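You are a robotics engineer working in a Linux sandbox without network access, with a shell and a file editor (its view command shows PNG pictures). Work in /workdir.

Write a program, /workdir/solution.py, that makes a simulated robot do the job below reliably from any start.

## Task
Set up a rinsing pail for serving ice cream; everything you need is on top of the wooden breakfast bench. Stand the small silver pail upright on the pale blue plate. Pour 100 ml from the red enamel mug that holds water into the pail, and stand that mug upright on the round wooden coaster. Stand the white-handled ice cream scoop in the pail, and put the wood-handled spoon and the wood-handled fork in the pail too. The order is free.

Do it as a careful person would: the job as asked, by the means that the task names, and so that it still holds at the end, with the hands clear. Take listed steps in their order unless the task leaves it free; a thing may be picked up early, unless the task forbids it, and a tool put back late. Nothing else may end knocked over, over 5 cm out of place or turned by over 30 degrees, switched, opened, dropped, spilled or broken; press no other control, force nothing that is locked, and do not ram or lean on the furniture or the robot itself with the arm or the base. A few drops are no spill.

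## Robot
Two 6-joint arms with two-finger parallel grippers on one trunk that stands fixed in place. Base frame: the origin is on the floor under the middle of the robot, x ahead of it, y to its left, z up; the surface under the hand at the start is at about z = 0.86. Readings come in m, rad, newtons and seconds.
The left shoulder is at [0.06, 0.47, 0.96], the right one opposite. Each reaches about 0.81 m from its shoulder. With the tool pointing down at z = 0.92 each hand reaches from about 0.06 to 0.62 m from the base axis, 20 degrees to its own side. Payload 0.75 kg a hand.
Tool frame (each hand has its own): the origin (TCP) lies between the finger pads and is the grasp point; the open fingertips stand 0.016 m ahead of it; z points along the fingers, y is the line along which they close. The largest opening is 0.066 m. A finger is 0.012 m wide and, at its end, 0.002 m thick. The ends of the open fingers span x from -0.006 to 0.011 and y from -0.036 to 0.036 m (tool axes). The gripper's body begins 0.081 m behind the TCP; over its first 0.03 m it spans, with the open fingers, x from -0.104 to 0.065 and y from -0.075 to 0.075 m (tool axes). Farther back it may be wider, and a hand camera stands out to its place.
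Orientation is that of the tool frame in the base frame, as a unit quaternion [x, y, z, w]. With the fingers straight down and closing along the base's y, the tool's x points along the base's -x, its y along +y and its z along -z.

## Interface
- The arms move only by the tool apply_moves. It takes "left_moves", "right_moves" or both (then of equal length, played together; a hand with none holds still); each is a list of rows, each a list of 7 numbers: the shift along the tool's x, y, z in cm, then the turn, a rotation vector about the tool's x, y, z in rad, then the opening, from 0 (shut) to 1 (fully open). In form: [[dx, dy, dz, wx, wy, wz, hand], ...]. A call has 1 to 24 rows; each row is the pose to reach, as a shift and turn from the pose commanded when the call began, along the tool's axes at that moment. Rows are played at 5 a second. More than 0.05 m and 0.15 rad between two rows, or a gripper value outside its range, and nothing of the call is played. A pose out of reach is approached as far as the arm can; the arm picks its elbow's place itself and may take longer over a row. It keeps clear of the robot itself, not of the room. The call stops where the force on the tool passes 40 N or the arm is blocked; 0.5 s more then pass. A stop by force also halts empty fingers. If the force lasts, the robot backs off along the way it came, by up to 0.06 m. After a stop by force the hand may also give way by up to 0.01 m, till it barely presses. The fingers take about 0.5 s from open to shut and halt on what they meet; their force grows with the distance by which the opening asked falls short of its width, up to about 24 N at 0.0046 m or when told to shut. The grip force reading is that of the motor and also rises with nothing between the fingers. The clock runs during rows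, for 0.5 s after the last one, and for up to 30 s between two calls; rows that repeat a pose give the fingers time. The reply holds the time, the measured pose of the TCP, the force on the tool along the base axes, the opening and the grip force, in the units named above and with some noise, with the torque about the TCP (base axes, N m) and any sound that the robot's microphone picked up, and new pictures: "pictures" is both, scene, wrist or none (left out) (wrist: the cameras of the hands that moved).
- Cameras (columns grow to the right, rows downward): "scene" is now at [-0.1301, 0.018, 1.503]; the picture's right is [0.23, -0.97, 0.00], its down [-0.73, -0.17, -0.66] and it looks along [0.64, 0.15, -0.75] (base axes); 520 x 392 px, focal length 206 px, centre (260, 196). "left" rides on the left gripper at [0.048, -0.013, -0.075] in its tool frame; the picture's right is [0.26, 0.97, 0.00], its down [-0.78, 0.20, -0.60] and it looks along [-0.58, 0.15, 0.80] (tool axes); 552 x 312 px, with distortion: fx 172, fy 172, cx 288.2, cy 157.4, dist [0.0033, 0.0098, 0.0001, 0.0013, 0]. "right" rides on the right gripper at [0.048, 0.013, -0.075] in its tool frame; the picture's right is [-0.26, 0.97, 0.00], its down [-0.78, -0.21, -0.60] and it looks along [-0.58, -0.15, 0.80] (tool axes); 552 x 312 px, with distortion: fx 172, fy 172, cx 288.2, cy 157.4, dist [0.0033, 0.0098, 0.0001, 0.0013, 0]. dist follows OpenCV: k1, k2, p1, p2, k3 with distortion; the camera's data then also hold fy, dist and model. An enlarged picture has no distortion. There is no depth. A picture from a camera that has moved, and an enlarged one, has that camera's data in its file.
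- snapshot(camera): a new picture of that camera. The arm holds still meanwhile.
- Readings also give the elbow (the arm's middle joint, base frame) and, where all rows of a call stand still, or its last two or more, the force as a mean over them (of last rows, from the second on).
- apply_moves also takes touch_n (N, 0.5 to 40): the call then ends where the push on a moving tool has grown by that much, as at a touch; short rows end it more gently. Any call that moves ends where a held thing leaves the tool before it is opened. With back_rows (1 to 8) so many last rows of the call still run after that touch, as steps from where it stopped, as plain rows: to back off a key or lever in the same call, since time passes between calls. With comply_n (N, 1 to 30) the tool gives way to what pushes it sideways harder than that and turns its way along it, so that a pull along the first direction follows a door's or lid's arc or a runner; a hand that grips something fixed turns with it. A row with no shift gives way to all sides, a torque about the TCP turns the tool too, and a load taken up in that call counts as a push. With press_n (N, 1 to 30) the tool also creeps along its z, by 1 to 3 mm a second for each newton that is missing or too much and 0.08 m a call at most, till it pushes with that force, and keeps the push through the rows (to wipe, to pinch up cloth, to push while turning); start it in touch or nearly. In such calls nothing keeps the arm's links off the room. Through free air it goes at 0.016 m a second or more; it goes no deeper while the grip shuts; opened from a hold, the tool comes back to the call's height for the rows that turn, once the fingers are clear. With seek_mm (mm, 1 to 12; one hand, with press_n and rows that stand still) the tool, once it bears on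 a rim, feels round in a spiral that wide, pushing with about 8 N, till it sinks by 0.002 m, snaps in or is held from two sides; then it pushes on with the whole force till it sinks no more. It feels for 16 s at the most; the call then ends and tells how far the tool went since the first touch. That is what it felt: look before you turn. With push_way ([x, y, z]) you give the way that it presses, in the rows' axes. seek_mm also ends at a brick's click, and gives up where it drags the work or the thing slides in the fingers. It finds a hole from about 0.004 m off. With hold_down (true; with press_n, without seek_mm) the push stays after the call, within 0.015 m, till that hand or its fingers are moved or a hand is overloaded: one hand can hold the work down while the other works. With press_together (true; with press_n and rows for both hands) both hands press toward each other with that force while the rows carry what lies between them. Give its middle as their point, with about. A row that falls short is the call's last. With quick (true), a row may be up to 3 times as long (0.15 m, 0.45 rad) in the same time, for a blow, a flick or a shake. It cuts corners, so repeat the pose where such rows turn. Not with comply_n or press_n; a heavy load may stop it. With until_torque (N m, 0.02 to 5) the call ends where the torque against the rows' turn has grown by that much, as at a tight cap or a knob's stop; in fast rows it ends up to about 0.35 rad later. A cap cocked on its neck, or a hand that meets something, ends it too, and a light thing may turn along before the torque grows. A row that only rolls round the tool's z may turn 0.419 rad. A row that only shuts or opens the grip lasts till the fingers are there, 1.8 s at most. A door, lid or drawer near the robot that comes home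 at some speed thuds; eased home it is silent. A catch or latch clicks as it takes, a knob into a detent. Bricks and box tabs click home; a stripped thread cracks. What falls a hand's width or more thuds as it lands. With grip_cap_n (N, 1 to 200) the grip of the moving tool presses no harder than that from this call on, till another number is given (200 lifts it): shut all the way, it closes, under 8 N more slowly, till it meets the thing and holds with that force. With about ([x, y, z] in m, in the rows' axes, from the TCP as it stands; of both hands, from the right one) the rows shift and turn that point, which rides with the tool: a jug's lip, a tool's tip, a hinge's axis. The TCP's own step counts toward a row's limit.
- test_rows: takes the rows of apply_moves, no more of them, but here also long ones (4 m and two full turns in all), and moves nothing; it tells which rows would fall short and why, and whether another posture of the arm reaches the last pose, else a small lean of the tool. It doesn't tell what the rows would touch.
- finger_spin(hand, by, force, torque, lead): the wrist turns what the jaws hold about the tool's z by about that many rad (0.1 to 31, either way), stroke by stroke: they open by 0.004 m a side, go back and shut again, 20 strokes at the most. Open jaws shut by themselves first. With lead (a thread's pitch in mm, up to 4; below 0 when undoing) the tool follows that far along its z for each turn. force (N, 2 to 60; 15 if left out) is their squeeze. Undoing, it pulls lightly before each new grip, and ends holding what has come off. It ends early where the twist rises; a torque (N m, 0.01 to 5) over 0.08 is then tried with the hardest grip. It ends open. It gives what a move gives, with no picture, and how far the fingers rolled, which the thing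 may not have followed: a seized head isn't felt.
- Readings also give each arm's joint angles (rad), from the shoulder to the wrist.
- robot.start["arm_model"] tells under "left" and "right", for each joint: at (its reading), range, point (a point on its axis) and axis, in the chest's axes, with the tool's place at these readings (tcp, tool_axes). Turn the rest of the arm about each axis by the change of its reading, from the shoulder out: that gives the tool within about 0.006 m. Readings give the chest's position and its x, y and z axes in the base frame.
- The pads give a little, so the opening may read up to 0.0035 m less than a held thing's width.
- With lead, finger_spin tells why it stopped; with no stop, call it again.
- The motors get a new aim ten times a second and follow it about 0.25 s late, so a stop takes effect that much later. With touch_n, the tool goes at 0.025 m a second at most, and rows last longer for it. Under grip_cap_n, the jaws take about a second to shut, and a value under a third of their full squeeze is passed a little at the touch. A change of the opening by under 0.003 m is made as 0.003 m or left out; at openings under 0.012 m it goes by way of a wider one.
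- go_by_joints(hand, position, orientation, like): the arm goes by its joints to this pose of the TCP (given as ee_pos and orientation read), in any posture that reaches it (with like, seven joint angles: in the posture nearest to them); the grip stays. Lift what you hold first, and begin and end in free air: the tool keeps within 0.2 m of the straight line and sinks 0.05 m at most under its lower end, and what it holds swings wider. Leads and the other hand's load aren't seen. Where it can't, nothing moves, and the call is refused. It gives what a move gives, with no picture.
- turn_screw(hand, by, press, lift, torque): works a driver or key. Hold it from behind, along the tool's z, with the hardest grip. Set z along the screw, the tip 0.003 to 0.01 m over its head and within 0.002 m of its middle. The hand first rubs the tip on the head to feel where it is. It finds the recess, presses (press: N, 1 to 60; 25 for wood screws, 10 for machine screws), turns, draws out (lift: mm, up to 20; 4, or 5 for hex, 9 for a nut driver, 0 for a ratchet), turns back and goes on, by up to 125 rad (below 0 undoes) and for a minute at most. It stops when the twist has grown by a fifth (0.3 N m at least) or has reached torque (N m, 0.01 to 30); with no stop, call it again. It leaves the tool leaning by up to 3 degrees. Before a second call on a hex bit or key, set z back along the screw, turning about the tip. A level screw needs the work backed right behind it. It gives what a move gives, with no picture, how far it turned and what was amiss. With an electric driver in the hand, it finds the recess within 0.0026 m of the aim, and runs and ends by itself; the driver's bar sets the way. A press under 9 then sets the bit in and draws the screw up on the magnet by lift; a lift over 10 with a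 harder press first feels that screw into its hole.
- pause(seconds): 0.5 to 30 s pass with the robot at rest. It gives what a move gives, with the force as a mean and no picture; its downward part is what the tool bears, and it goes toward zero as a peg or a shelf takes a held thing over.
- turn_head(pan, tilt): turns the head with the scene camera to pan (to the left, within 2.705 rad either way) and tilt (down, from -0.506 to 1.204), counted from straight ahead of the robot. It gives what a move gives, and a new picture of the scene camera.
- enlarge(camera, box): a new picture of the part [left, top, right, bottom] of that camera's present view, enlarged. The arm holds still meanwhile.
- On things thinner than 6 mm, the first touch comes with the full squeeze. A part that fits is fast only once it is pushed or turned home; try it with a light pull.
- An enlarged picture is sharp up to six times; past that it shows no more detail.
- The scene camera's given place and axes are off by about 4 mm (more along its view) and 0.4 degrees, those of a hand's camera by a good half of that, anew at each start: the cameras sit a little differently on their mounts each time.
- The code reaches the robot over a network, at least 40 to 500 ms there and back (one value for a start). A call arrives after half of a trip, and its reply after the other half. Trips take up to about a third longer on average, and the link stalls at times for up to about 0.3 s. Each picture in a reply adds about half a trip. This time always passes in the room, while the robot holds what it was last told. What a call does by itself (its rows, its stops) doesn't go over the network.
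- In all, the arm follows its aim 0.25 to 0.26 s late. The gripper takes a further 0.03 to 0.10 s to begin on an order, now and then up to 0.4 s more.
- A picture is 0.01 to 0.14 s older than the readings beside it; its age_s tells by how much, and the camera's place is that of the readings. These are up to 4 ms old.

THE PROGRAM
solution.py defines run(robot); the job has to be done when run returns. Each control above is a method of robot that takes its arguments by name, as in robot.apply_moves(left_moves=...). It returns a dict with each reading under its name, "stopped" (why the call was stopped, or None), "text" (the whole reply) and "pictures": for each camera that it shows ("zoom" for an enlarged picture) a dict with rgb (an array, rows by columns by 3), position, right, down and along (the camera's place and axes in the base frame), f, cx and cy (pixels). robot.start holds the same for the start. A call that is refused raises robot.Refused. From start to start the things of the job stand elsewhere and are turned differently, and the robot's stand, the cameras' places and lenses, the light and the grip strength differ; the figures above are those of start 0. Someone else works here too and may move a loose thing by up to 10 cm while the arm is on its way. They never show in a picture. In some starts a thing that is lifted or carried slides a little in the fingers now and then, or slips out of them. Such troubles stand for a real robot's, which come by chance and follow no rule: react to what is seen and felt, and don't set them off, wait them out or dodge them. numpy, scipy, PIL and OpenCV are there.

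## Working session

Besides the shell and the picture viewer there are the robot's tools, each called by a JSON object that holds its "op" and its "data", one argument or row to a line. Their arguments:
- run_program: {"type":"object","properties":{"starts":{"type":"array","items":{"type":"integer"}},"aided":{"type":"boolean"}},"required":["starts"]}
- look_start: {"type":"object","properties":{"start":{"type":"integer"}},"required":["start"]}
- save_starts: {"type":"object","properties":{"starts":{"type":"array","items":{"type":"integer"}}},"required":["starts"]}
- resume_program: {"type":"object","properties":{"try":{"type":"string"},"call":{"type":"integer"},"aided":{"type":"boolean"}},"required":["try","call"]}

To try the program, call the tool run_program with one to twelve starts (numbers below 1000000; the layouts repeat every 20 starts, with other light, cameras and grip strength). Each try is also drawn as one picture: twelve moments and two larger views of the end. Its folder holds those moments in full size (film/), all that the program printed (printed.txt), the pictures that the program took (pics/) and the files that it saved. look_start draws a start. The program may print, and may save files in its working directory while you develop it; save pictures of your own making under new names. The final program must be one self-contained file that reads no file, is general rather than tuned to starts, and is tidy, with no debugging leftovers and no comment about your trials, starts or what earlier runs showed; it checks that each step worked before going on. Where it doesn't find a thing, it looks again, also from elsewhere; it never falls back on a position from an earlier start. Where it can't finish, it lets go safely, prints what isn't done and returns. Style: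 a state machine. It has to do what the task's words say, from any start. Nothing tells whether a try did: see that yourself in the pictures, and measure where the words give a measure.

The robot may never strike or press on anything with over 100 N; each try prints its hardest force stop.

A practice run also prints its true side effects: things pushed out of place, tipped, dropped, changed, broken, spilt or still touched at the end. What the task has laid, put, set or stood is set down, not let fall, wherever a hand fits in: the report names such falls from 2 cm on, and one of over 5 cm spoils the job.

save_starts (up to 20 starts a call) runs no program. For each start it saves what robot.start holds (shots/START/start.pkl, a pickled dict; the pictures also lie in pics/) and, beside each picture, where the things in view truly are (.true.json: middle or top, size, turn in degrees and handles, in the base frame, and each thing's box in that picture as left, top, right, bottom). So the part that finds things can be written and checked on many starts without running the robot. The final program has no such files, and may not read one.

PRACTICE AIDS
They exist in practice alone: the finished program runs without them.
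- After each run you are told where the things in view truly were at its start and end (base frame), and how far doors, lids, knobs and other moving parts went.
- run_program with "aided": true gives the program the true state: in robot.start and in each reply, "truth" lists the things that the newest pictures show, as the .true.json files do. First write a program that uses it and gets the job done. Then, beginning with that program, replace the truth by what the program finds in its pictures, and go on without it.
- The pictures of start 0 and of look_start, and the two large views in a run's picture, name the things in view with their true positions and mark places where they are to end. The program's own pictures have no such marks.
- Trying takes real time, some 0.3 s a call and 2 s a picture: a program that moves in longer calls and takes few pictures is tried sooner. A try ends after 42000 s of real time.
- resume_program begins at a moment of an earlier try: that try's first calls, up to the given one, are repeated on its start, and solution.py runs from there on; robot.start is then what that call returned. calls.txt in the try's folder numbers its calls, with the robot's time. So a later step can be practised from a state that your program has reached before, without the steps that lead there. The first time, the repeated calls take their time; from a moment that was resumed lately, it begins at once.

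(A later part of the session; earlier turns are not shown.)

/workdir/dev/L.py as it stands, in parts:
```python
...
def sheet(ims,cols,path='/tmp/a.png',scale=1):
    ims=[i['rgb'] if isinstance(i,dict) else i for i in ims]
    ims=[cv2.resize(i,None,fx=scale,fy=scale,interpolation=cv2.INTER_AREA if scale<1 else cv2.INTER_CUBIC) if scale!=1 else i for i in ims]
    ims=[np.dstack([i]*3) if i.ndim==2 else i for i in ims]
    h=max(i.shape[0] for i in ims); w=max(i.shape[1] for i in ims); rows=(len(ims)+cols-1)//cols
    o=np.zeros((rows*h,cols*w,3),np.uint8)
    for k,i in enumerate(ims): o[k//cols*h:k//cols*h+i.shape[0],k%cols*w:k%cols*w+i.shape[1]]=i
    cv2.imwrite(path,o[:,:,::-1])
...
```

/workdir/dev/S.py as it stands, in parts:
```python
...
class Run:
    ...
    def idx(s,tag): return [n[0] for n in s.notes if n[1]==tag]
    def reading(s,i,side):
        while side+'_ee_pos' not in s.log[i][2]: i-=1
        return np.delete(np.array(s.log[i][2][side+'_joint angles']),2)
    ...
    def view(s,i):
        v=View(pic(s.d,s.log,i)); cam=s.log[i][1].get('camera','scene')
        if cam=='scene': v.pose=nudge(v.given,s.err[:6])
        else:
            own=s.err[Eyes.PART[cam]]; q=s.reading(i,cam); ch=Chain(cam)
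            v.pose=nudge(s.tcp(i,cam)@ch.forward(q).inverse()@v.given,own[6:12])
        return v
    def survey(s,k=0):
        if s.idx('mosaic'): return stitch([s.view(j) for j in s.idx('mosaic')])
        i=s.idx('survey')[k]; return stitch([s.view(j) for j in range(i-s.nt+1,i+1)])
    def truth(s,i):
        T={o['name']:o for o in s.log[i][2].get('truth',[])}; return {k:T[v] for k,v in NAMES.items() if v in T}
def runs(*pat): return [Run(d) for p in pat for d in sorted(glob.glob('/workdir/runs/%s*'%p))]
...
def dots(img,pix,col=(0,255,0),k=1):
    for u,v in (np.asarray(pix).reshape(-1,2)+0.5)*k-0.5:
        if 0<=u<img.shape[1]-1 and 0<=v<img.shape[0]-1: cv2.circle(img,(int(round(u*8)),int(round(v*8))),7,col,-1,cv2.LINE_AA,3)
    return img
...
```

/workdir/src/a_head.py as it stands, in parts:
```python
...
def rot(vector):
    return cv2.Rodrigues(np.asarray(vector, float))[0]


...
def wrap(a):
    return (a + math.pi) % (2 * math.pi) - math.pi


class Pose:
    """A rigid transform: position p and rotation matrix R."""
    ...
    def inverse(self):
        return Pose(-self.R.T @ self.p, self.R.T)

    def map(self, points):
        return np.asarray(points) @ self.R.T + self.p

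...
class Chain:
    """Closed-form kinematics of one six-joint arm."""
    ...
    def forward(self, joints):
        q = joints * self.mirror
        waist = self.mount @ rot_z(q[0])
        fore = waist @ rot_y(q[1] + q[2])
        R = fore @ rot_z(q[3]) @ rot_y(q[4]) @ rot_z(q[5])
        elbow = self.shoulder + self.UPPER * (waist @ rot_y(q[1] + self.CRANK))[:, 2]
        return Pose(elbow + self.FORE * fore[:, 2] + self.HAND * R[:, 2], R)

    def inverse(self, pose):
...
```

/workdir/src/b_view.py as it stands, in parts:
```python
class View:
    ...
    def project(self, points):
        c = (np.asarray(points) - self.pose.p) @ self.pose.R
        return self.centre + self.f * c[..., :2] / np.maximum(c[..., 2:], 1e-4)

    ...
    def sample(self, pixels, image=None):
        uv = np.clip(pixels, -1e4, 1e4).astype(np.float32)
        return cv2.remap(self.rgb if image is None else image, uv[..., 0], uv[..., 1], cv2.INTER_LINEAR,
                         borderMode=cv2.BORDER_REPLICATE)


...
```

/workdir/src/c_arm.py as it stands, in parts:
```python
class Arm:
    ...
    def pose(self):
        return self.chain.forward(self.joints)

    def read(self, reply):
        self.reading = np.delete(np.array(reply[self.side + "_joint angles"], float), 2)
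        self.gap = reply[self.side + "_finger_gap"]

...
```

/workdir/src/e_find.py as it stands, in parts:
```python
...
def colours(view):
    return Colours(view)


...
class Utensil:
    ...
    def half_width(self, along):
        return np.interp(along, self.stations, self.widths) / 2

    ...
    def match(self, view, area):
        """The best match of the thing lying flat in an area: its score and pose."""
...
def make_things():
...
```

```bash
cd /workdir && head -48 runs/006_start0/printed.txt | cut -c1-170
```

```text
plate [0.3862 0.1505 0.86  ]
coaster [0.4208 0.4806 0.86  ]
pail [ 0.4285 -0.029   0.86  ]
mug [0.4137 0.3337 0.86  ]
True
 50 pre        t 104 [0.3848 0.0287 1.0046] err [-0.5 -0.7 -2.9] 0.5d F [13.5, -17.2, 2.0] gap 0.0350 0.1 
      {'name': 'ice pail', 'centre': [0.43, -0.03, 0.91], 'yaw': 90.0, 'tilt': 0, 'foot_top_z': [0.86, 0.96]}
 52 at         t 106 [0.3899 0.0225 0.9508] err [-0.6  0.2  2.7] 0.2d F [3.8, -5.5, 7.1] gap 0.0350 0.1 
 53 at         t 107 [0.3897 0.0227 0.9466] err [-0.8  0.4 -1.5] 0.2d F [4.5, -7.8, 6.6] gap 0.0350 0.1 
 54 shut       t 109 [0.3889 0.0224 0.9457] err [-1.6  0.1 -2.5] 0.5d F [4.7, -7.0, 6.1] gap 0.0045 24.0 
      {'name': 'ice pail', 'centre': [0.437, -0.025, 0.912], 'yaw': 97.0, 'tilt': 2, 'foot_top_z': [0.858, 0.966]}
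 57 up         t 112 [0.3896 0.025  0.9726] err [-0.9  2.7 -5.5] 0.8d F [-16.1, 21.5, -10.2] gap 0.0045 24.0 
      {'name': 'ice pail', 'centre': [0.437, -0.023, 0.939], 'yaw': 97.0, 'tilt': 2, 'foot_top_z': [0.887, 0.992]}
 61 over       t 117 [0.3493 0.2012 0.9711] err [ 1.  -0.5 -7. ] 1.2d F [12.4, -12.7, -0.1] gap 0.0045 24.0 
 63 over       t 120 [0.3476 0.2029 0.9761] err [-0.7  1.2 -2.1] 0.4d F [15.1, -10.2, -0.6] gap 0.0045 23.9 
      {'name': 'ice pail', 'centre': [0.395, 0.155, 0.943], 'yaw': 97.0, 'tilt': 2, 'foot_top_z': [0.889, 0.996]}
False
 65 down       t 122 [0.3468 0.2012 0.9695] err [-1.5 -0.5  3.4] 0.5d F [1.7, -0.6, 3.0] gap 0.0045 24.2 
False
 66 down       t 123 [0.3475 0.2026 0.9642] err [-0.8  0.9  4.1] 0.7d F [1.2, -2.3, 4.1] gap 0.0045 24.0 
False
 67 down       t 125 [0.3469 0.2023 0.9588] err [-1.3  0.6  2.6] 0.6d F [-4.1, 3.3, 1.7] gap 0.0045 23.9 
False
 68 down       t 126 [0.3482 0.2013 0.9588] err [-0.1 -0.4  6.7] 1.1d F [5.8, -3.5, 13.6] gap 0.0047 24.4 
False
 69 down       t 128 [0.3487 0.2008 0.9587] err [ 0.4 -0.9 10.6] 1.7d F [4.3, -4.4, 19.6] gap 0.0050 24.2 
False
 70 down       t 130 [0.349  0.2016 0.9587] err [ 0.7 -0.1 14.6] 2.1d F [-6.7, 4.6, 13.6] gap 0.0050 23.7 
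      {'name': 'ice pail', 'centre': [0.394, 0.152, 0.925], 'yaw': 95.0, 'tilt': 2, 'foot_top_z': [0.871, 0.979]}
      {'name': 'dessert plate', 'centre': [0.385, 0.164, 0.866], 'yaw': 90.0, 'tilt': 0, 'foot_top_z': [0.86, 0.873]}
      {'name': 'enamel camping mug', 'centre': [0.422, 0.351, 0.897], 'yaw': 81.0, 'tilt': 0, 'foot_top_z': [0.86, 0.935], 'handles': [[0.43, 0.4, 0.9]]}
d -150.0 0.41353976227619405 -1 1
[[ 0.3472  0.252   1.6778  0.0042  1.2158 -1.3821]
 [ 0.5959  0.4894  0.8996  0.0049  1.7555 -0.4503]
 [ 0.676   0.417   0.9889 -0.1886  1.6606 -0.3952]
 [ 0.7638  0.3549  1.0981 -0.3916  1.5687 -0.3064]
 [ 0.8549  0.3102  1.2174 -0.6049  1.4962 -0.1826]
 [ 0.9439  0.2913  1.3655 -0.8269  1.4371 -0.0073]
 [ 1.0249  0.3034  1.4781 -1.0432  1.4445  0.1698]
 [ 1.0932  0.343   1.5642 -1.2406  1.5039  0.3325]
 [ 1.1453  0.408   1.6281 -1.4138  1.6012  0.4734]]
True
 79 pre        t 140 [0.4474 0.329  1.0026] err [0.1 0.6 1.1] 0.4d F [2.9, -0.2, 6.0] gap 0.0297 0.0 
      {'name': 'enamel camping mug', 'centre': [0.422, 0.351, 0.897], 'yaw': 81.0, 'tilt': 0, 'foot_top_z': [0.86, 0.935], 'handles': [[0.43, 0.4, 0.9]]}
 81 at         t 144 [0.4475 0.328  0.9324] err [ 0.2 -0.4  0.9] 0.3d F [4.0, -1.0, 6.2] gap 0.0297 0.1 
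 81 at         t 144 [0.4475 0.328  0.9324] err [ 0.2 -0.4  0.9] 0.3d F [4.0, -1.0, 6.2] gap 0.0297 0.1 
 83 shut       t 146 [0.4473 0.328  0.9293] err [ 0.  -0.4 -2.2] 0.2d F [5.8, -1.4, 5.5] gap 0.0035 24.1 
      {'name': 'enamel camping mug', 'centre': [0.419, 0.352, 0.898], 'yaw': 81.0, 'tilt': 0, 'foot_top_z': [0.86, 0.935], 'handles': [[0.427, 0.4, 0.9]]}
```

View /workdir/runs/006_start0/film.png

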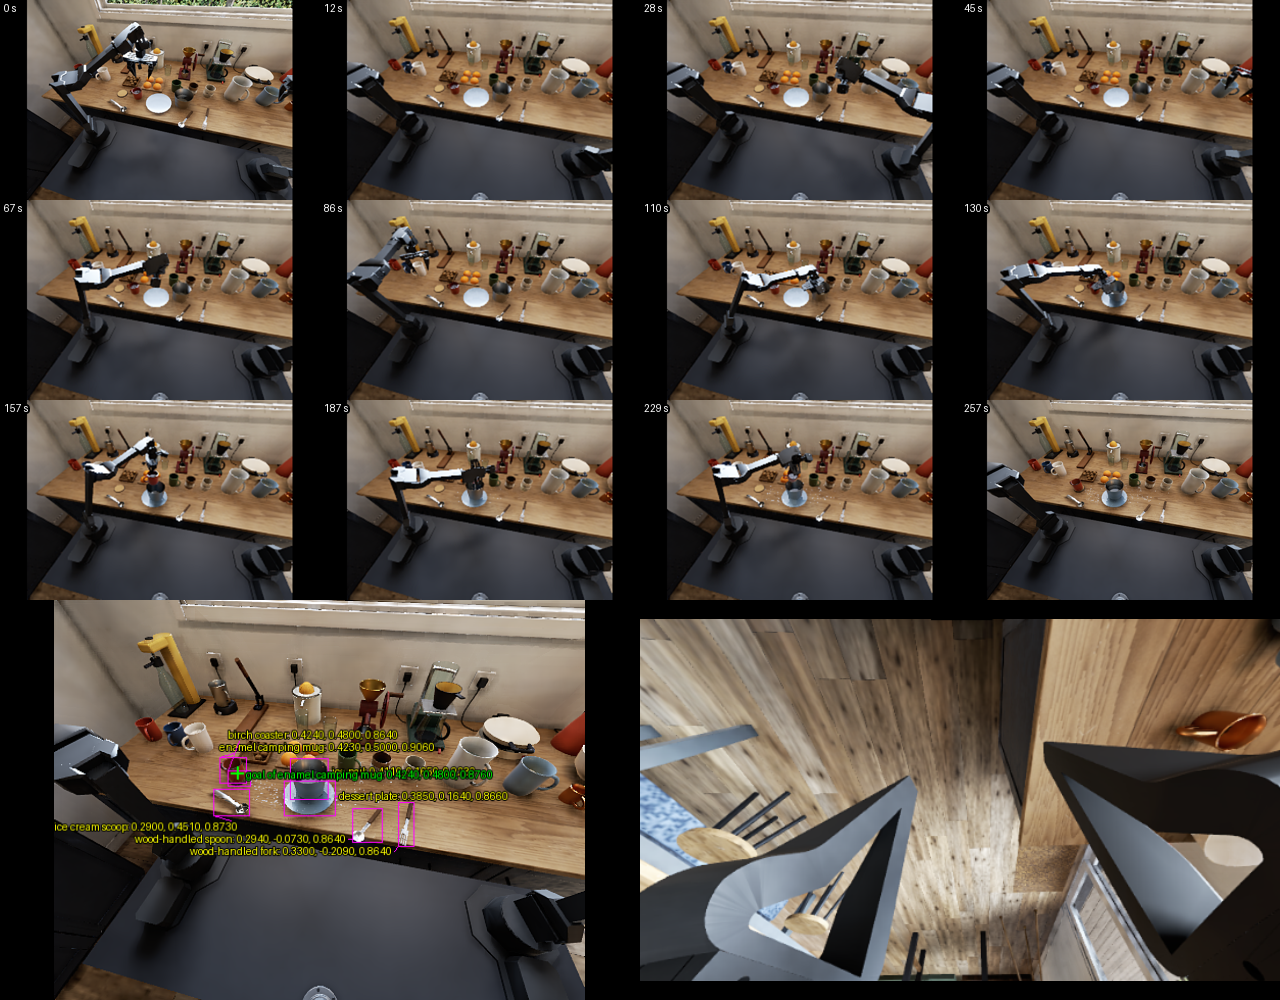

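```bash
cd /workdir && cat > /tmp/t.py <<'EOF'
exec(open('/workdir/dev/S.py').read())
r=runs('006')[0]
ids=[i for i,e in enumerate(r.log) if e[2]['pictures'] and i>49]
print(ids)
for i in ids:
    T=r.truth(i)
    if i<100: print(i,r.log[i][1].get('camera'),[(k,T[k]['centre'],T[k]['yaw'],T[k]['tilt']) for k in('pail','plate') if k in T])
sel=[51,56,60,64,71,80]+r.idx('mug0')+r.idx('mug1')+r.idx('pail1')
sheet([r.view(i).rgb for i in sel],3)
EOF
python3 /tmp/t.py
```

```text
[51, 56, 59, 60, 64, 71, 75, 79, 80, 85, 88, 92, 95, 97, 100, 102, 105, 107, 110, 112, 115, 118, 121, 124, 127, 129, 132, 135, 138, 147, 148]
51 scene [('pail', [0.43, -0.03, 0.91], 90.0, 0), ('plate', [0.39, 0.15, 0.866], 90.0, 0)]
56 left [('pail', [0.437, -0.025, 0.912], 97.0, 2), ('plate', [0.39, 0.15, 0.866], 90.0, 0)]
59 left [('pail', [0.437, -0.023, 0.939], 97.0, 2), ('plate', [0.39, 0.15, 0.866], 90.0, 0)]
60 scene [('pail', [0.437, -0.023, 0.939], 97.0, 2), ('plate', [0.39, 0.15, 0.866], 90.0, 0)]
64 scene [('pail', [0.395, 0.155, 0.943], 97.0, 2), ('plate', [0.385, 0.164, 0.866], 90.0, 0)]
71 scene [('pail', [0.394, 0.152, 0.925], 95.0, 2), ('plate', [0.385, 0.164, 0.866], 90.0, 0)]
75 scene [('pail', [0.395, 0.152, 0.923], 96.0, 0), ('plate', [0.385, 0.164, 0.866], 90.0, 0)]
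79 left [('pail', [0.395, 0.152, 0.923], 96.0, 0), ('plate', [0.385, 0.164, 0.866], 90.0, 0)]
80 scene [('pail', [0.395, 0.152, 0.923], 96.0, 0), ('plate', [0.385, 0.164, 0.866], 90.0, 0)]
85 left [('pail', [0.395, 0.152, 0.923], 96.0, 0), ('plate', [0.385, 0.164, 0.866], 90.0, 0)]
88 left [('pail', [0.395, 0.152, 0.923], 96.0, 0), ('plate', [0.385, 0.164, 0.866], 90.0, 0)]
92 scene [('pail', [0.395, 0.152, 0.923], 96.0, 0), ('plate', [0.385, 0.164, 0.866], 90.0, 0)]
95 left [('pail', [0.395, 0.152, 0.923], 96.0, 0), ('plate', [0.385, 0.164, 0.866], 90.0, 0)]
97 scene [('pail', [0.395, 0.152, 0.923], 96.0, 0), ('plate', [0.385, 0.164, 0.866], 90.0, 0)]
```

View /tmp/a.png

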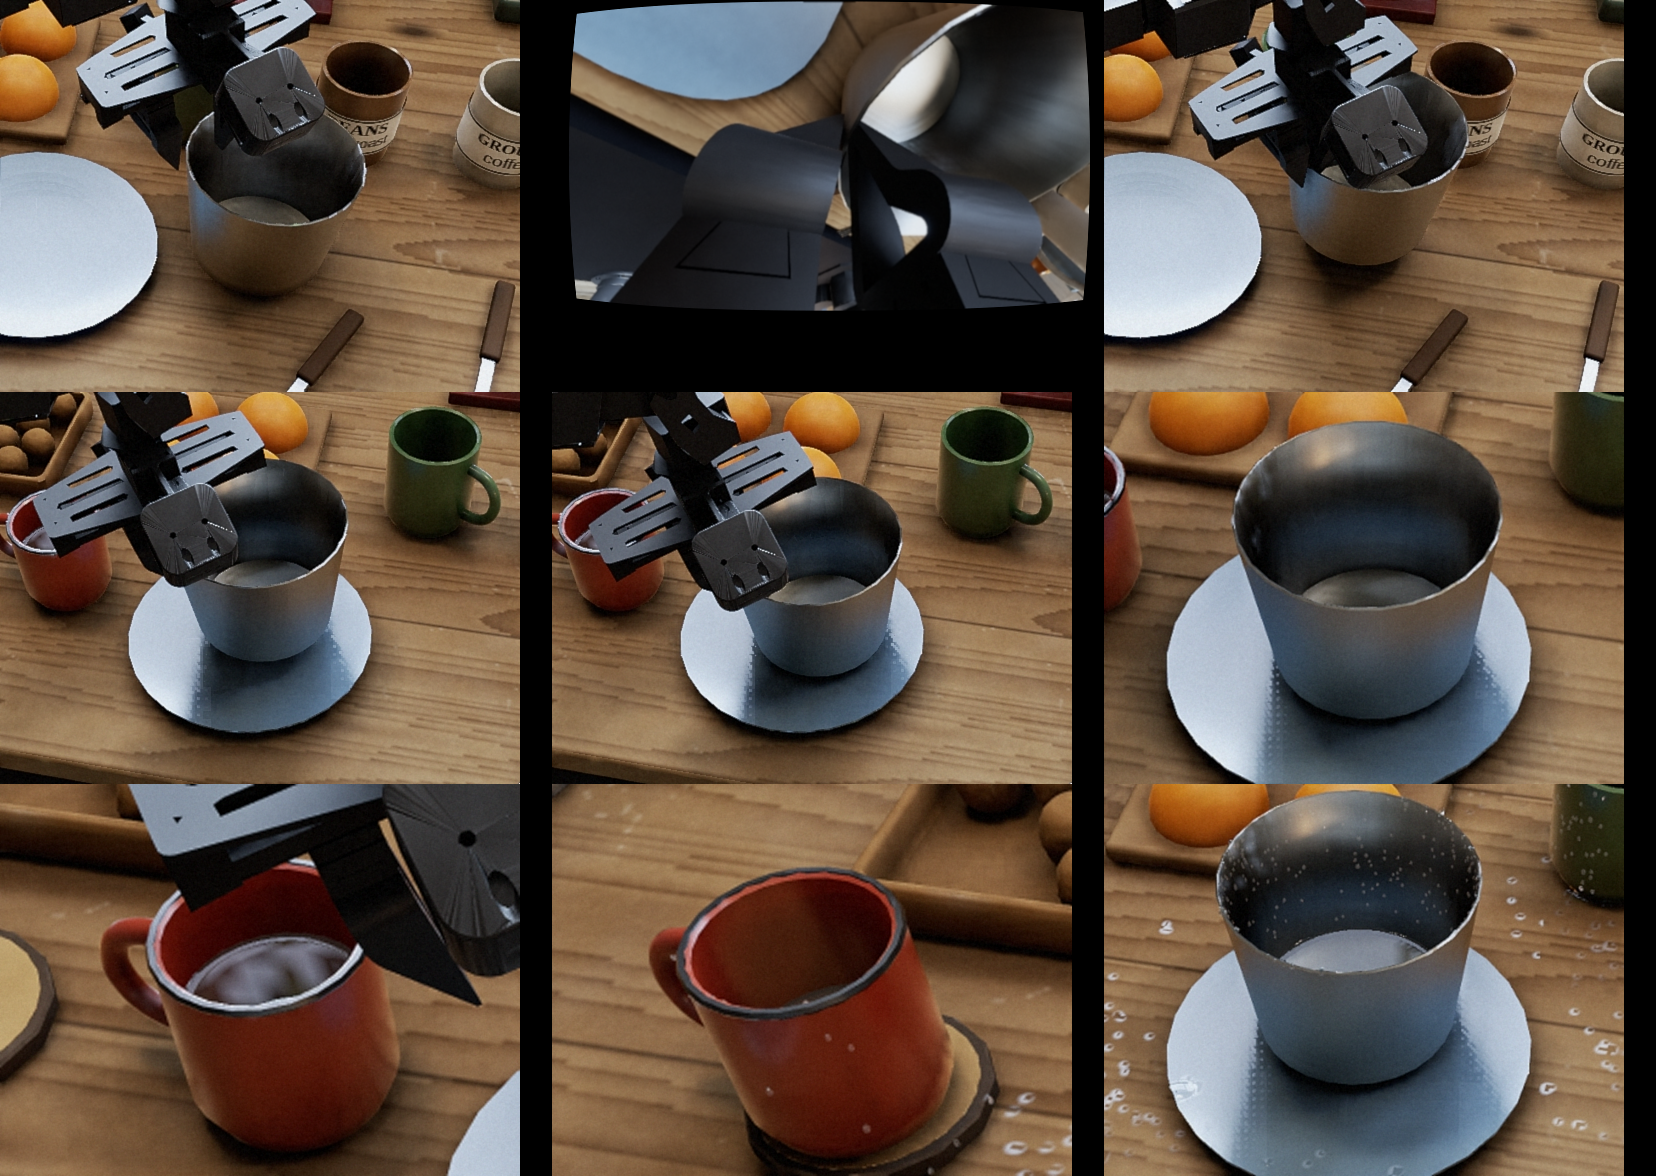

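```bash
cd /workdir && cat > /tmp/t.py <<'EOF'
exec(open('/workdir/dev/S.py').read())
r=runs('006')[0]
for i in r.idx('pourS')+r.idx('pourH'):
    T=r.truth(i)
    print(i,[(T[k]['centre'],T[k]['yaw'],T[k]['tilt']) for k in('pail',) if k in T])
H=r.idx('pourH'); S=r.idx('pourS')
sheet([r.view(i).rgb for i in [88]+H[1:6]+H[7:]+[S[2],S[3],S[4],S[8]]],3)
EOF
python3 /tmp/t.py
```

```text
92 [([0.395, 0.152, 0.923], 96.0, 0)]
97 [([0.395, 0.152, 0.923], 96.0, 0)]
102 [([0.395, 0.152, 0.923], 96.0, 0)]
107 [([0.397, 0.155, 0.926], 94.0, 3)]
112 [([0.403, 0.159, 0.931], 93.0, 8)]
118 [([0.397, 0.158, 0.923], 91.0, 0)]
124 [([0.402, 0.161, 0.928], 90.0, 5)]
129 [([0.41, 0.163, 0.923], 89.0, 0)]
135 [([0.411, 0.165, 0.923], 87.0, 0)]
95 [([0.395, 0.152, 0.923], 96.0, 0)]
100 [([0.395, 0.152, 0.923], 96.0, 0)]
105 [([0.395, 0.152, 0.923], 96.0, 0)]
110 [([0.398, 0.156, 0.926], 94.0, 3)]
115 [([0.403, 0.159, 0.93], 93.0, 8)]
121 [([0.397, 0.158, 0.923], 91.0, 0)]
127 [([0.402, 0.161, 0.928], 90.0, 5)]
132 [([0.41, 0.164, 0.923], 89.0, 0)]
138 [([0.411, 0.165, 0.923], 87.0, 0)]
```

View /tmp/a.png

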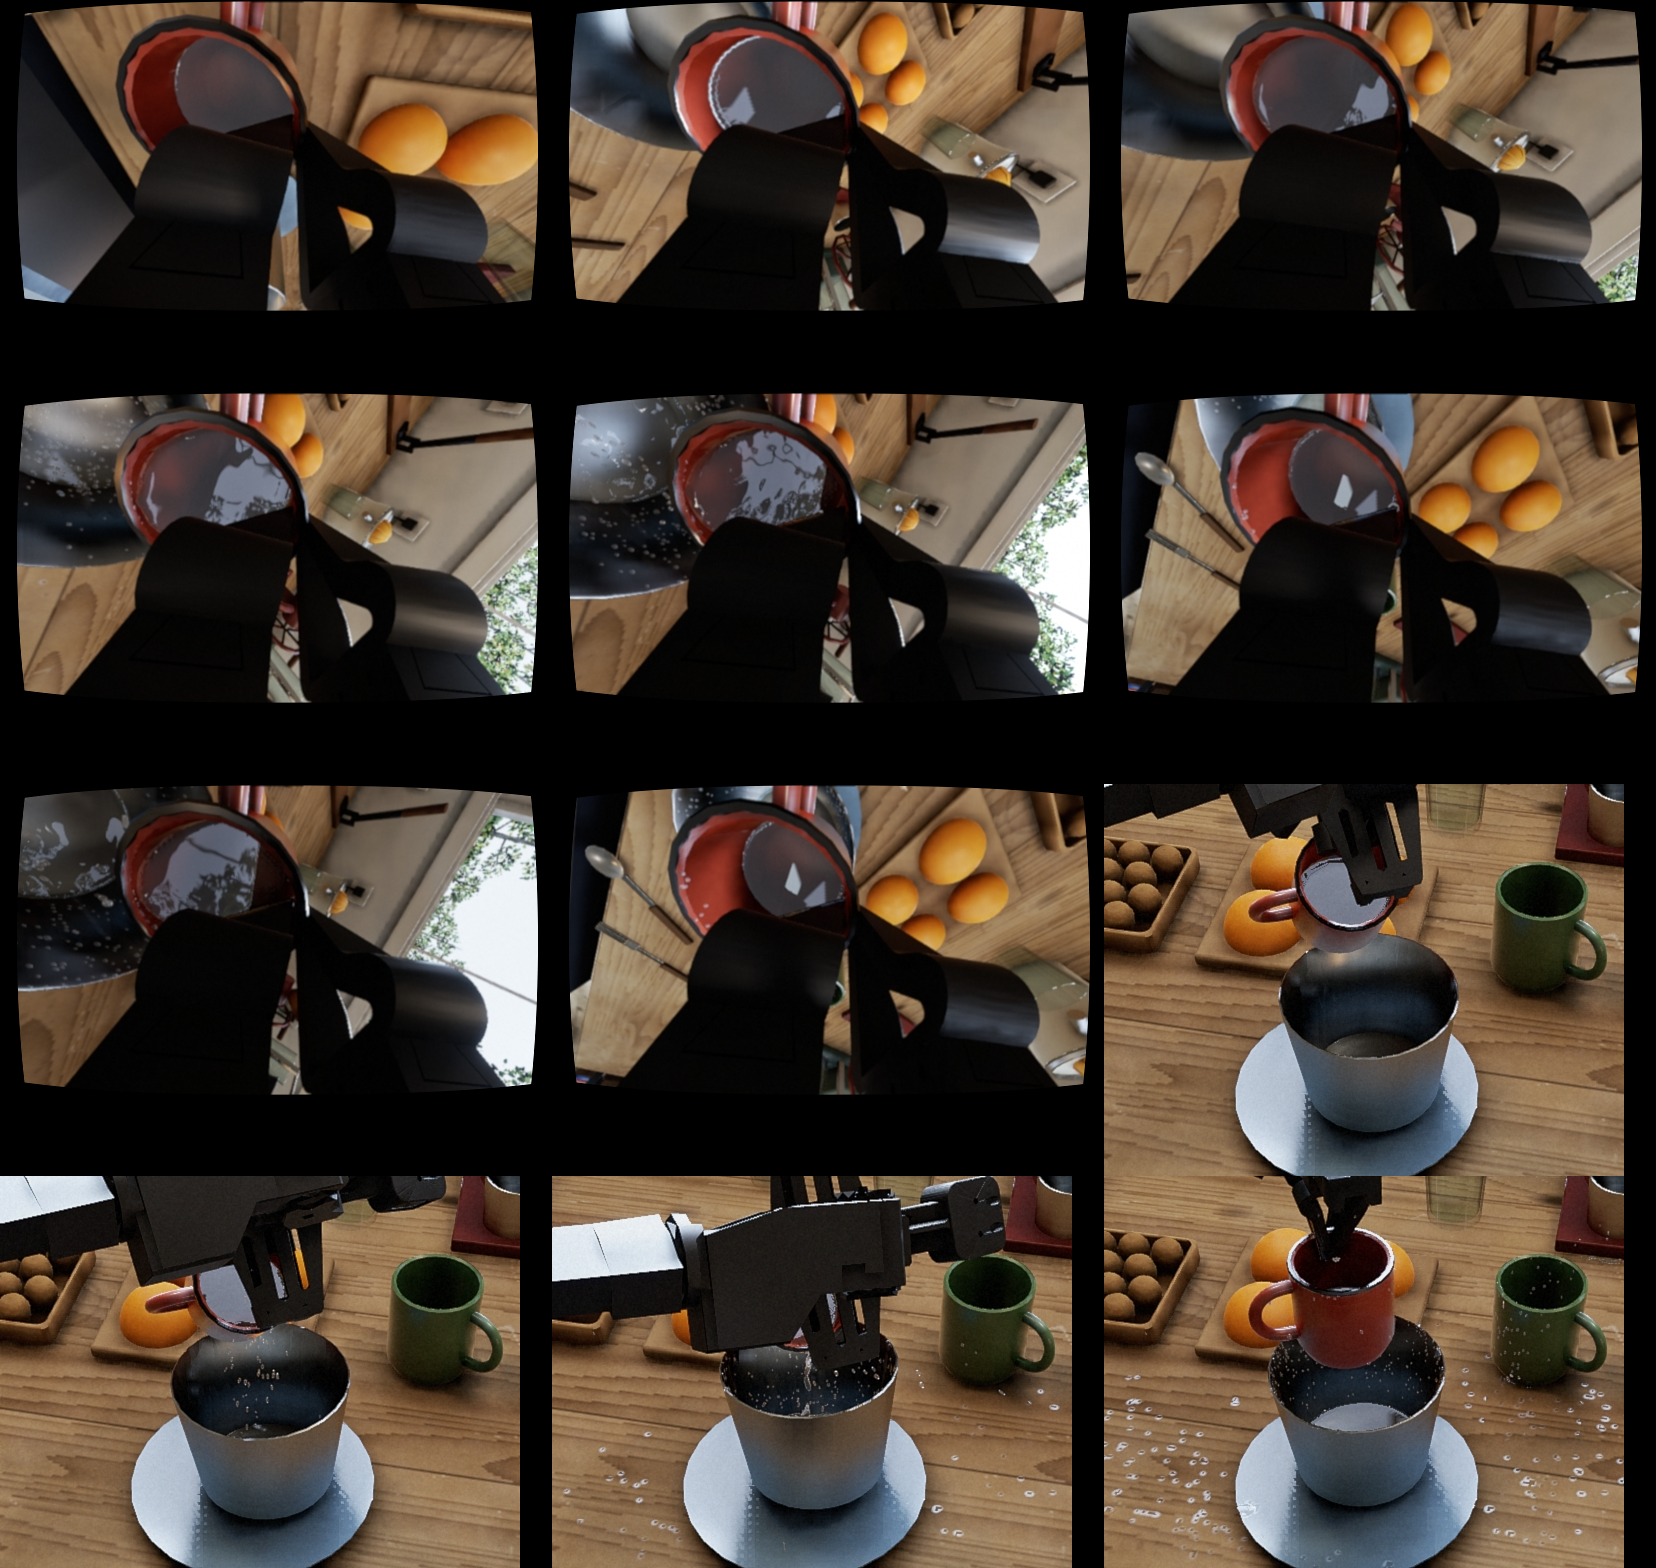

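```bash
cd /workdir
cat > dev/fric.py <<'EOF'
exec(open('/workdir/dev/S.py').read())
def series(r,side):
    ch=Chain(side); cmd=ch.forward(r.reading(0,side)); out=[]
    for i,(n,k,rep) in enumerate(r.log):
        if 'refused' in rep: continue
        if n=='go_by_joints' and k['hand']==side: cmd=Pose(k['position'],Rotation.from_quat(k['orientation']).as_matrix())
        if n=='apply_moves' and side+'_moves' in k:
            rows=k[side+'_moves']; ps=[cmd]+[cmd@Pose(np.array(w[:3])/100,rot(w[3:6])) for w in rows]
            qs=np.array([ch.inverse(p) for p in ps]); cmd=ps[-1]
            if rep['stopped']: break
            out.append((i,qs,r.reading(i-1,side),r.reading(i,side),rep))
    return out
if __name__=='__main__':
    r=runs('006')[0]
    for i,qs,q0,q1,rep in series(r,'left'):
        print(i,len(qs),'q',np.round(q1[1:3],2),'moved',np.round(1000*(q1-q0)).astype(int),'last',np.sign(qs[-1]-qs[-2]).astype(int),'cmd-q',np.round(1000*(qs[-1]-q1)).astype(int))
EOF
python3 dev/fric.py
```

```text
26 15 q [-0.1   1.42] moved [ 607   48  136 -223  -42 -630] last [ 1  1  1 -1 -1 -1] cmd-q [ 4 -1 -1 -9 -2 -7]
27 15 q [-0.05  1.55] moved [ 590   48  133 -226  -44 -621] last [ 1  1  1 -1 -1 -1] cmd-q [ 5 -1 -2 -5  2 -8]
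30 18 q [-0.81  2.34] moved [1091 -757  792 -413 -600  223] last [ 1 -1  1 -1 -1  1] cmd-q [  6 -15   4 -11  -5   6]
33 14 q [0.34 1.16] moved [   55  1150 -1187   157   597  -944] last [ 1  1 -1  1  1 -1] cmd-q [  2   4 -23  -5   9  -5]
36 24 q [0.22 1.4 ] moved [-168 -121  248  932 -583 1784] last [-1 -1  1  1 -1  1] cmd-q [ -4 -36  -3   4  -1   2]
37 24 q [0.12 1.6 ] moved [-140 -108  197  764 -470 1454] last [-1 -1  1  1 -1  1] cmd-q [ -2 -39   0   5  -6  10]
40 18 q [-0.05  1.51] moved [-853 -164  -94 -799 1091 -449] last [-1 -1 -1 -1  1 -1] cmd-q [ -6 -27 -16  -2   8  -5]
43 20 q [0.28 1.18] moved [  545   327  -319   -73  -235 -1222] last [ 1  1 -1 -1 -1 -1] cmd-q [  3   0 -20  -2  -4  -2]
44 20 q [0.61 0.86] moved [  539   330  -323   -75  -234 -1199] last [ 1  1 -1 -1 -1 -1] cmd-q [  0  -6 -17   2  -2  -5]
45 2 q [0.61 0.86] moved [ 0  3 -5  0 -2 -5] last [0 0 0 0 0 0] cmd-q [  0  -9 -12   2   0   0]
48 4 q [0.61 0.86] moved [-3  0  5 10  7  4] last [-1 -1  1  1  1  1] cmd-q [ -4 -36  -5   5   4   6]
49 4 q [0.61 0.86] moved [ -2  -2  -3  -7 -12   3] last [ 1 -1 -1 -1 -1 -1] cmd-q [ -1 -40 -14   2   5   1]
50 4 q [0.61 0.86] moved [ 2 -1  0  9  9 -9] last [ 1 -1  1  1  1 -1] cmd-q [  4 -44 -12   4  11   1]
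52 8 q [0.63 0.99] moved [   3   28  131   -9 -164    6] last [ 1  1  1 -1 -1  1] cmd-q [  1 -10   4   3  -6   3]
53 4 q [0.63 1.  ] moved [ -2   0  14   6 -14   1] last [-1  1  1  1 -1 -1] cmd-q [-4 -8 -8  8  3 -1]
54 4 q [0.63 1.01] moved [-1  0  3  7 -2 -5] last [0 0 0 0 0 0] cmd-q [ -3  -8 -11   1   5   4]
57 6 q [0.63 0.92] moved [ -2   0 -91  -6 103   0] last [ 1  1 -1 -1  1  1] cmd-q [  2  -8 -32  -2   9   7]
61 13 q [0.07 1.78] moved [-199 -562  869   28 -295 -215] last [-1 -1  1  1 -1 -1] cmd-q [ -3 -45   6   6  -9   0]
62 4 q [0.06 1.79] moved [ -4 -14   6   6  -5   2] last [ 1 -1  1  1 -1  1] cmd-q [  1 -46   4   1  -7   9]
63 4 q [0.05 1.8 ] moved [ 4 -7  5 -7  0  4] last [ 1 -1 -1 -1  1  1] cmd-q [  6 -45  -1  -3  -5   6]
65 6 q [0.05 1.82] moved [  5   0  24   0 -37  -2] last [-1  1  1  1 -1 -1] cmd-q [  1 -12   2   6  -8  -2]
66 6 q [0.05 1.84] moved [ -5   1  18   3 -24  -5] last [-1  1  1  1 -1 -1] cmd-q [ 0 -6 -2  3 -3  2]
67 6 q [0.06 1.85] moved [  0   7  10   4 -14   1] last [ 1  1  1  1 -1  1] cmd-q [ 1 -8 -4 -1 -2  9]
68 5 q [0.06 1.85] moved [  3  -1   2  -7 -11   4] last [ 1  1  1 -1 -1  1] cmd-q [-1 -2  2 -1 -4  4]
69 6 q [0.05 1.86] moved [ -3  -4   7   7 -14  -7] last [-1  1  1  1 -1 -1] cmd-q [-1  8  3  0 -2  2]
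70 7 q [0.05 1.86] moved [ 0 -5  7 -4 -9  9] last [ 1  1  1 -1 -1  1] cmd-q [ 1 18  4 -4 -6  1]
72 4 q [0.06 1.86] moved [ 2  7 -9 -3 21 -2] last [ 1  1 -1  1  1 -1] cmd-q [  1   3 -17   3   7  -4]
73 4 q [0.06 1.85] moved [ 0  5 -3  1  6 -7] last [0 0 0 0 0 0] cmd-q [  1  -2 -14   2   1   3]
74 8 q [-0.03  1.73] moved [  -4  -89 -124   -5  213    9] last [-1 -1 -1 -1  1  1] cmd-q [ -4 -30 -19  -2   7  -3]
76 11 q [0.18 1.44] moved [-380  204 -286  -31  237  399] last [-1  1 -1 -1  1  1] cmd-q [ -4  -2 -22  -1  10   9]
77 4 q [0.18 1.52] moved [ -4   9  82   3 -94   0] last [-1  1  1  1 -1  1] cmd-q [ 0 -1 -2  4 -1  9]
81 9 q [0.24 1.68] moved [   4   59  158   -2 -215    2] last [ 1  1  1 -1 -1  1] cmd-q [ 2 -2  0  0 -2  6]
82 3 q [0.25 1.68] moved [ 1  6  0 -2 -2  2] last [0 0 0 0 0 0] cmd-q [ 1 -8  0  2  0  4]
83 4 q [0.25 1.68] moved [ 0  0  2  0 -1  0] last [0 0 0 0 0 0] cmd-q [ 1 -8 -2  2  1  4]
86 7 q [0.24 1.62] moved [  0 -11 -66   0  99   2] last [-1 -1 -1  1  1 -1] cmd-q [ -5 -46 -12   7   2  -1]
89 10 q [0.2  1.35] moved [  -7  -37 -264    6  304   -7] last [-1 -1 -1  1  1 -1] cmd-q [  1 -44 -18   0   4   1]
90 12 q [0.49 0.92] moved [ 253  285 -439   -7  138  932] last [ 1  1 -1 -1  1  1] cmd-q [  3  -5 -26   1   8   8]
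91 4 q [0.49 0.9 ] moved [  2   0 -14   8   8   1] last [ 1 -1 -1  1  1  1] cmd-q [  2 -20 -20   4   3  10]
96 18 q [0.37 1.11] moved [ 175 -115  207 -415 -195  157] last [ 1 -1  1 -1 -1  1] cmd-q [  4 -52   3  -9  -8   7]
101 9 q [0.33 1.22] moved [  78  -42  110 -182  -66  110] last [ 1 -1  1 -1 -1  1] cmd-q [  3 -47  -6  -8  -3   1]
106 9 q [0.3  1.33] moved [  75  -28  114 -181  -49  134] last [ 1 -1  1 -1 -1  1] cmd-q [  3 -38   8 -14  -8  10]
111 9 q [0.3  1.44] moved [  72    0  111 -187  -11  159] last [ 1  1  1 -1  1  1] cmd-q [  0 -17   0 -12   2   2]
116 19 q [0.34 1.14] moved [-206   38 -300  505  109 -378] last [-1  1 -1  1  1 -1] cmd-q [ -4  -9 -18  -2   1  -5]
117 19 q [0.49 0.91] moved [-196  150 -235  455  209 -178] last [-1  1 -1  1  1 -1] cmd-q [ -5  -8 -19   6   5  -7]
122 19 q [0.36 1.14] moved [ 194 -132  235 -454 -215  176] last [ 1 -1  1 -1 -1  1] cmd-q [  4 -49  -2 -11  -3   5]
123 19 q [0.3  1.45] moved [ 209  -65  306 -502 -106  379] last [ 1  1  1 -1  1  1] cmd-q [ -1 -10  -3 -17   3   2]
128 8 q [0.31 1.51] moved [  47   12   64 -134   14  109] last [ 1  1  1 -1  1  1] cmd-q [  3  -2   0 -21  11   9]
133 22 q [0.32 1.18] moved [-221   16 -326  562   65 -445] last [-1  1 -1  1  1 -1] cmd-q [ -6  -8 -20   1   6  -5]
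134 22 q [0.49 0.91] moved [-231  164 -274  530  239 -225] last [-1  1 -1  1  1 -1] cmd-q [ -3  -5 -22   6   5  -1]
139 21 q [0.14 1.42] moved [ -610  -346   506    -9  -149 -1293] last [-1 -1  1 -1 -1 -1] cmd-q [ -5 -43   3   1  -6  -2]
140 10 q [0.18 1.7 ] moved [  -4   34  286   11 -333    0] last [-1  1  1  1 -1  1] cmd-q [  0 -10   8  -1 -12   6]
```

```bash
cd /workdir && cat > /tmp/t.py <<'EOF'
__name__='x'
exec(open('/workdir/dev/fric.py').read())
for r in runs('005','006'):
  for side in('left','right'):
    rows={(j,s):[] for j in range(6) for s in(-1,1)}
    for i,qs,q0,q1,rep in series(r,side):
        if i>52: break
        reach=0.3058*math.sin(q1[1]+0.196)+0.3*math.sin(q1[1]+q1[2])
        for j in range(6):
            if abs(q1[j]-q0[j])>0.03: rows[j,int(np.sign(q1[j]-q0[j]))].append((qs[-1][j]-q1[j])/((0.005+0.077*reach)/0.1 if j==1 and q1[j]<q0[j] else 1))
    print(r.name,side[0],' | '.join('%4.0f %3.0f'%(1000*np.mean(rows[j,-1]),1000*np.mean(rows[j,1])) for j in range(6)),np.round(1000*np.array(rows[1,-1])))
EOF
python3 /tmp/t.py
```

```text
005_start0 l   -4   2 | -100  -0 |  -18   0 |   -5   4 |   -4   8 |   -5   3 [ -92. -109. -108.  -92.]
005_start0 r   -3   4 |  -98  -4 |   -9   1 |   -5   4 |   -4   5 |   -4   2 [ -69. -105. -116. -103.]
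005_start5 l   -3   5 | -102  -5 |  -15   4 |   -6   5 |   -6  10 |   -1   3 [ -96. -108. -116.  -86.]
005_start5 r   -4   3 |  -90   0 |  -19  -1 |   -5   4 |   -2   7 |   -5   7 [ -74. -101. -100.  -85.]
005_start6 l   -4   3 | -110   1 |  -15   0 |   -6   4 |   -3   5 |   -6   5 [-101. -113. -111. -113.]
005_start6 r   -4   2 | -109  -2 |  -14   1 |   -4   5 |   -5   8 |   -5   2 [-104. -116. -112. -106.]
005_start7 l   -3   5 |  -98   1 |  -13  -1 |   -6   0 |   -4   7 |   -3   4 [ -80. -105. -103. -105.]
005_start7 r   -4   6 | -107   0 |  -16   4 |   -7   7 |   -4   9 |   -3   4 [-119. -110. -110.  -90.]
005_start8 l   -2   3 | -104  -1 |  -16   0 |   -4   4 |   -4   7 |   -3   5 [-105. -103. -116.  -92.]
005_start8 r   -4   6 | -107  -0 |  -14  -0 |   -6   2 |   -2   6 |   -3   7 [-109. -113. -106.  -98.]
005_start9 l   -5   1 |  -88  -5 |   -8   1 |   -4   4 |   -5   5 |   -3   2 [ -59. -101.  -99.  -94.]
005_start9 r   -5   3 |  -93  -0 |  -22  -1 |   -4   4 |   -2  11 |   -4   2 [ -88.  -99. -103.  -80.]
006_start0 l   -4   3 |  -98  -1 |  -19   0 |   -4   1 |   -3   8 |   -6   6 [-102.  -95. -110.  -87.]
006_start0 r   -4   3 |  -99  -4 |   -9  -0 |   -5   5 |   -3   5 |   -4   1 [ -79. -103. -108. -105.]
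```

```bash
cd /workdir && cat > /tmp/t.py <<'EOF'
exec(open('/workdir/dev/S.py').read())
AREA=(0.15,0.62,-0.6,0.8)
ims=[]
for r in runs('005'):
    v=r.survey()
    for th in make_things()[4:]:
        o=r.T[th.name]; c=np.array(o['centre'])
        s,th.pose=th.match(v,(c[0]-.09,c[0]+.09,c[1]-.09,c[1]+.09))
        al,ac=np.meshgrid(np.arange(-0.02,0.21,0.0005),np.arange(-0.035,0.035,0.0005))
        P=th.pose.map(np.stack([al,ac,0*al],-1)); im=v.sample(v.project(P))
        col=colours(v); m=(255*np.dstack([v.sample(v.project(P),col.brown),v.sample(v.project(P),col.pale),0*al])).astype(np.uint8)
        a=np.arange(0,th.length,0.006)
        for k in(-1,1):
            dots(m,np.c_[(a+0.02)/0.0005,(k*th.half_width(a)+0.035)/0.0005],(80,80,255))
        cv2.putText(im,'%.2f %.1f'%(s,np.degrees(wrap(math.atan2(*th.pose.R[1::-1,0])-np.radians(o['yaw']+(0 if th.name=='scoop' else 90))))),(3,14),0,0.5,(255,255,255))
        ims.append(np.vstack([im,m[10:-10]]))
sheet(ims,3)
EOF
python3 /tmp/t.py
```

```text
(no output)
```

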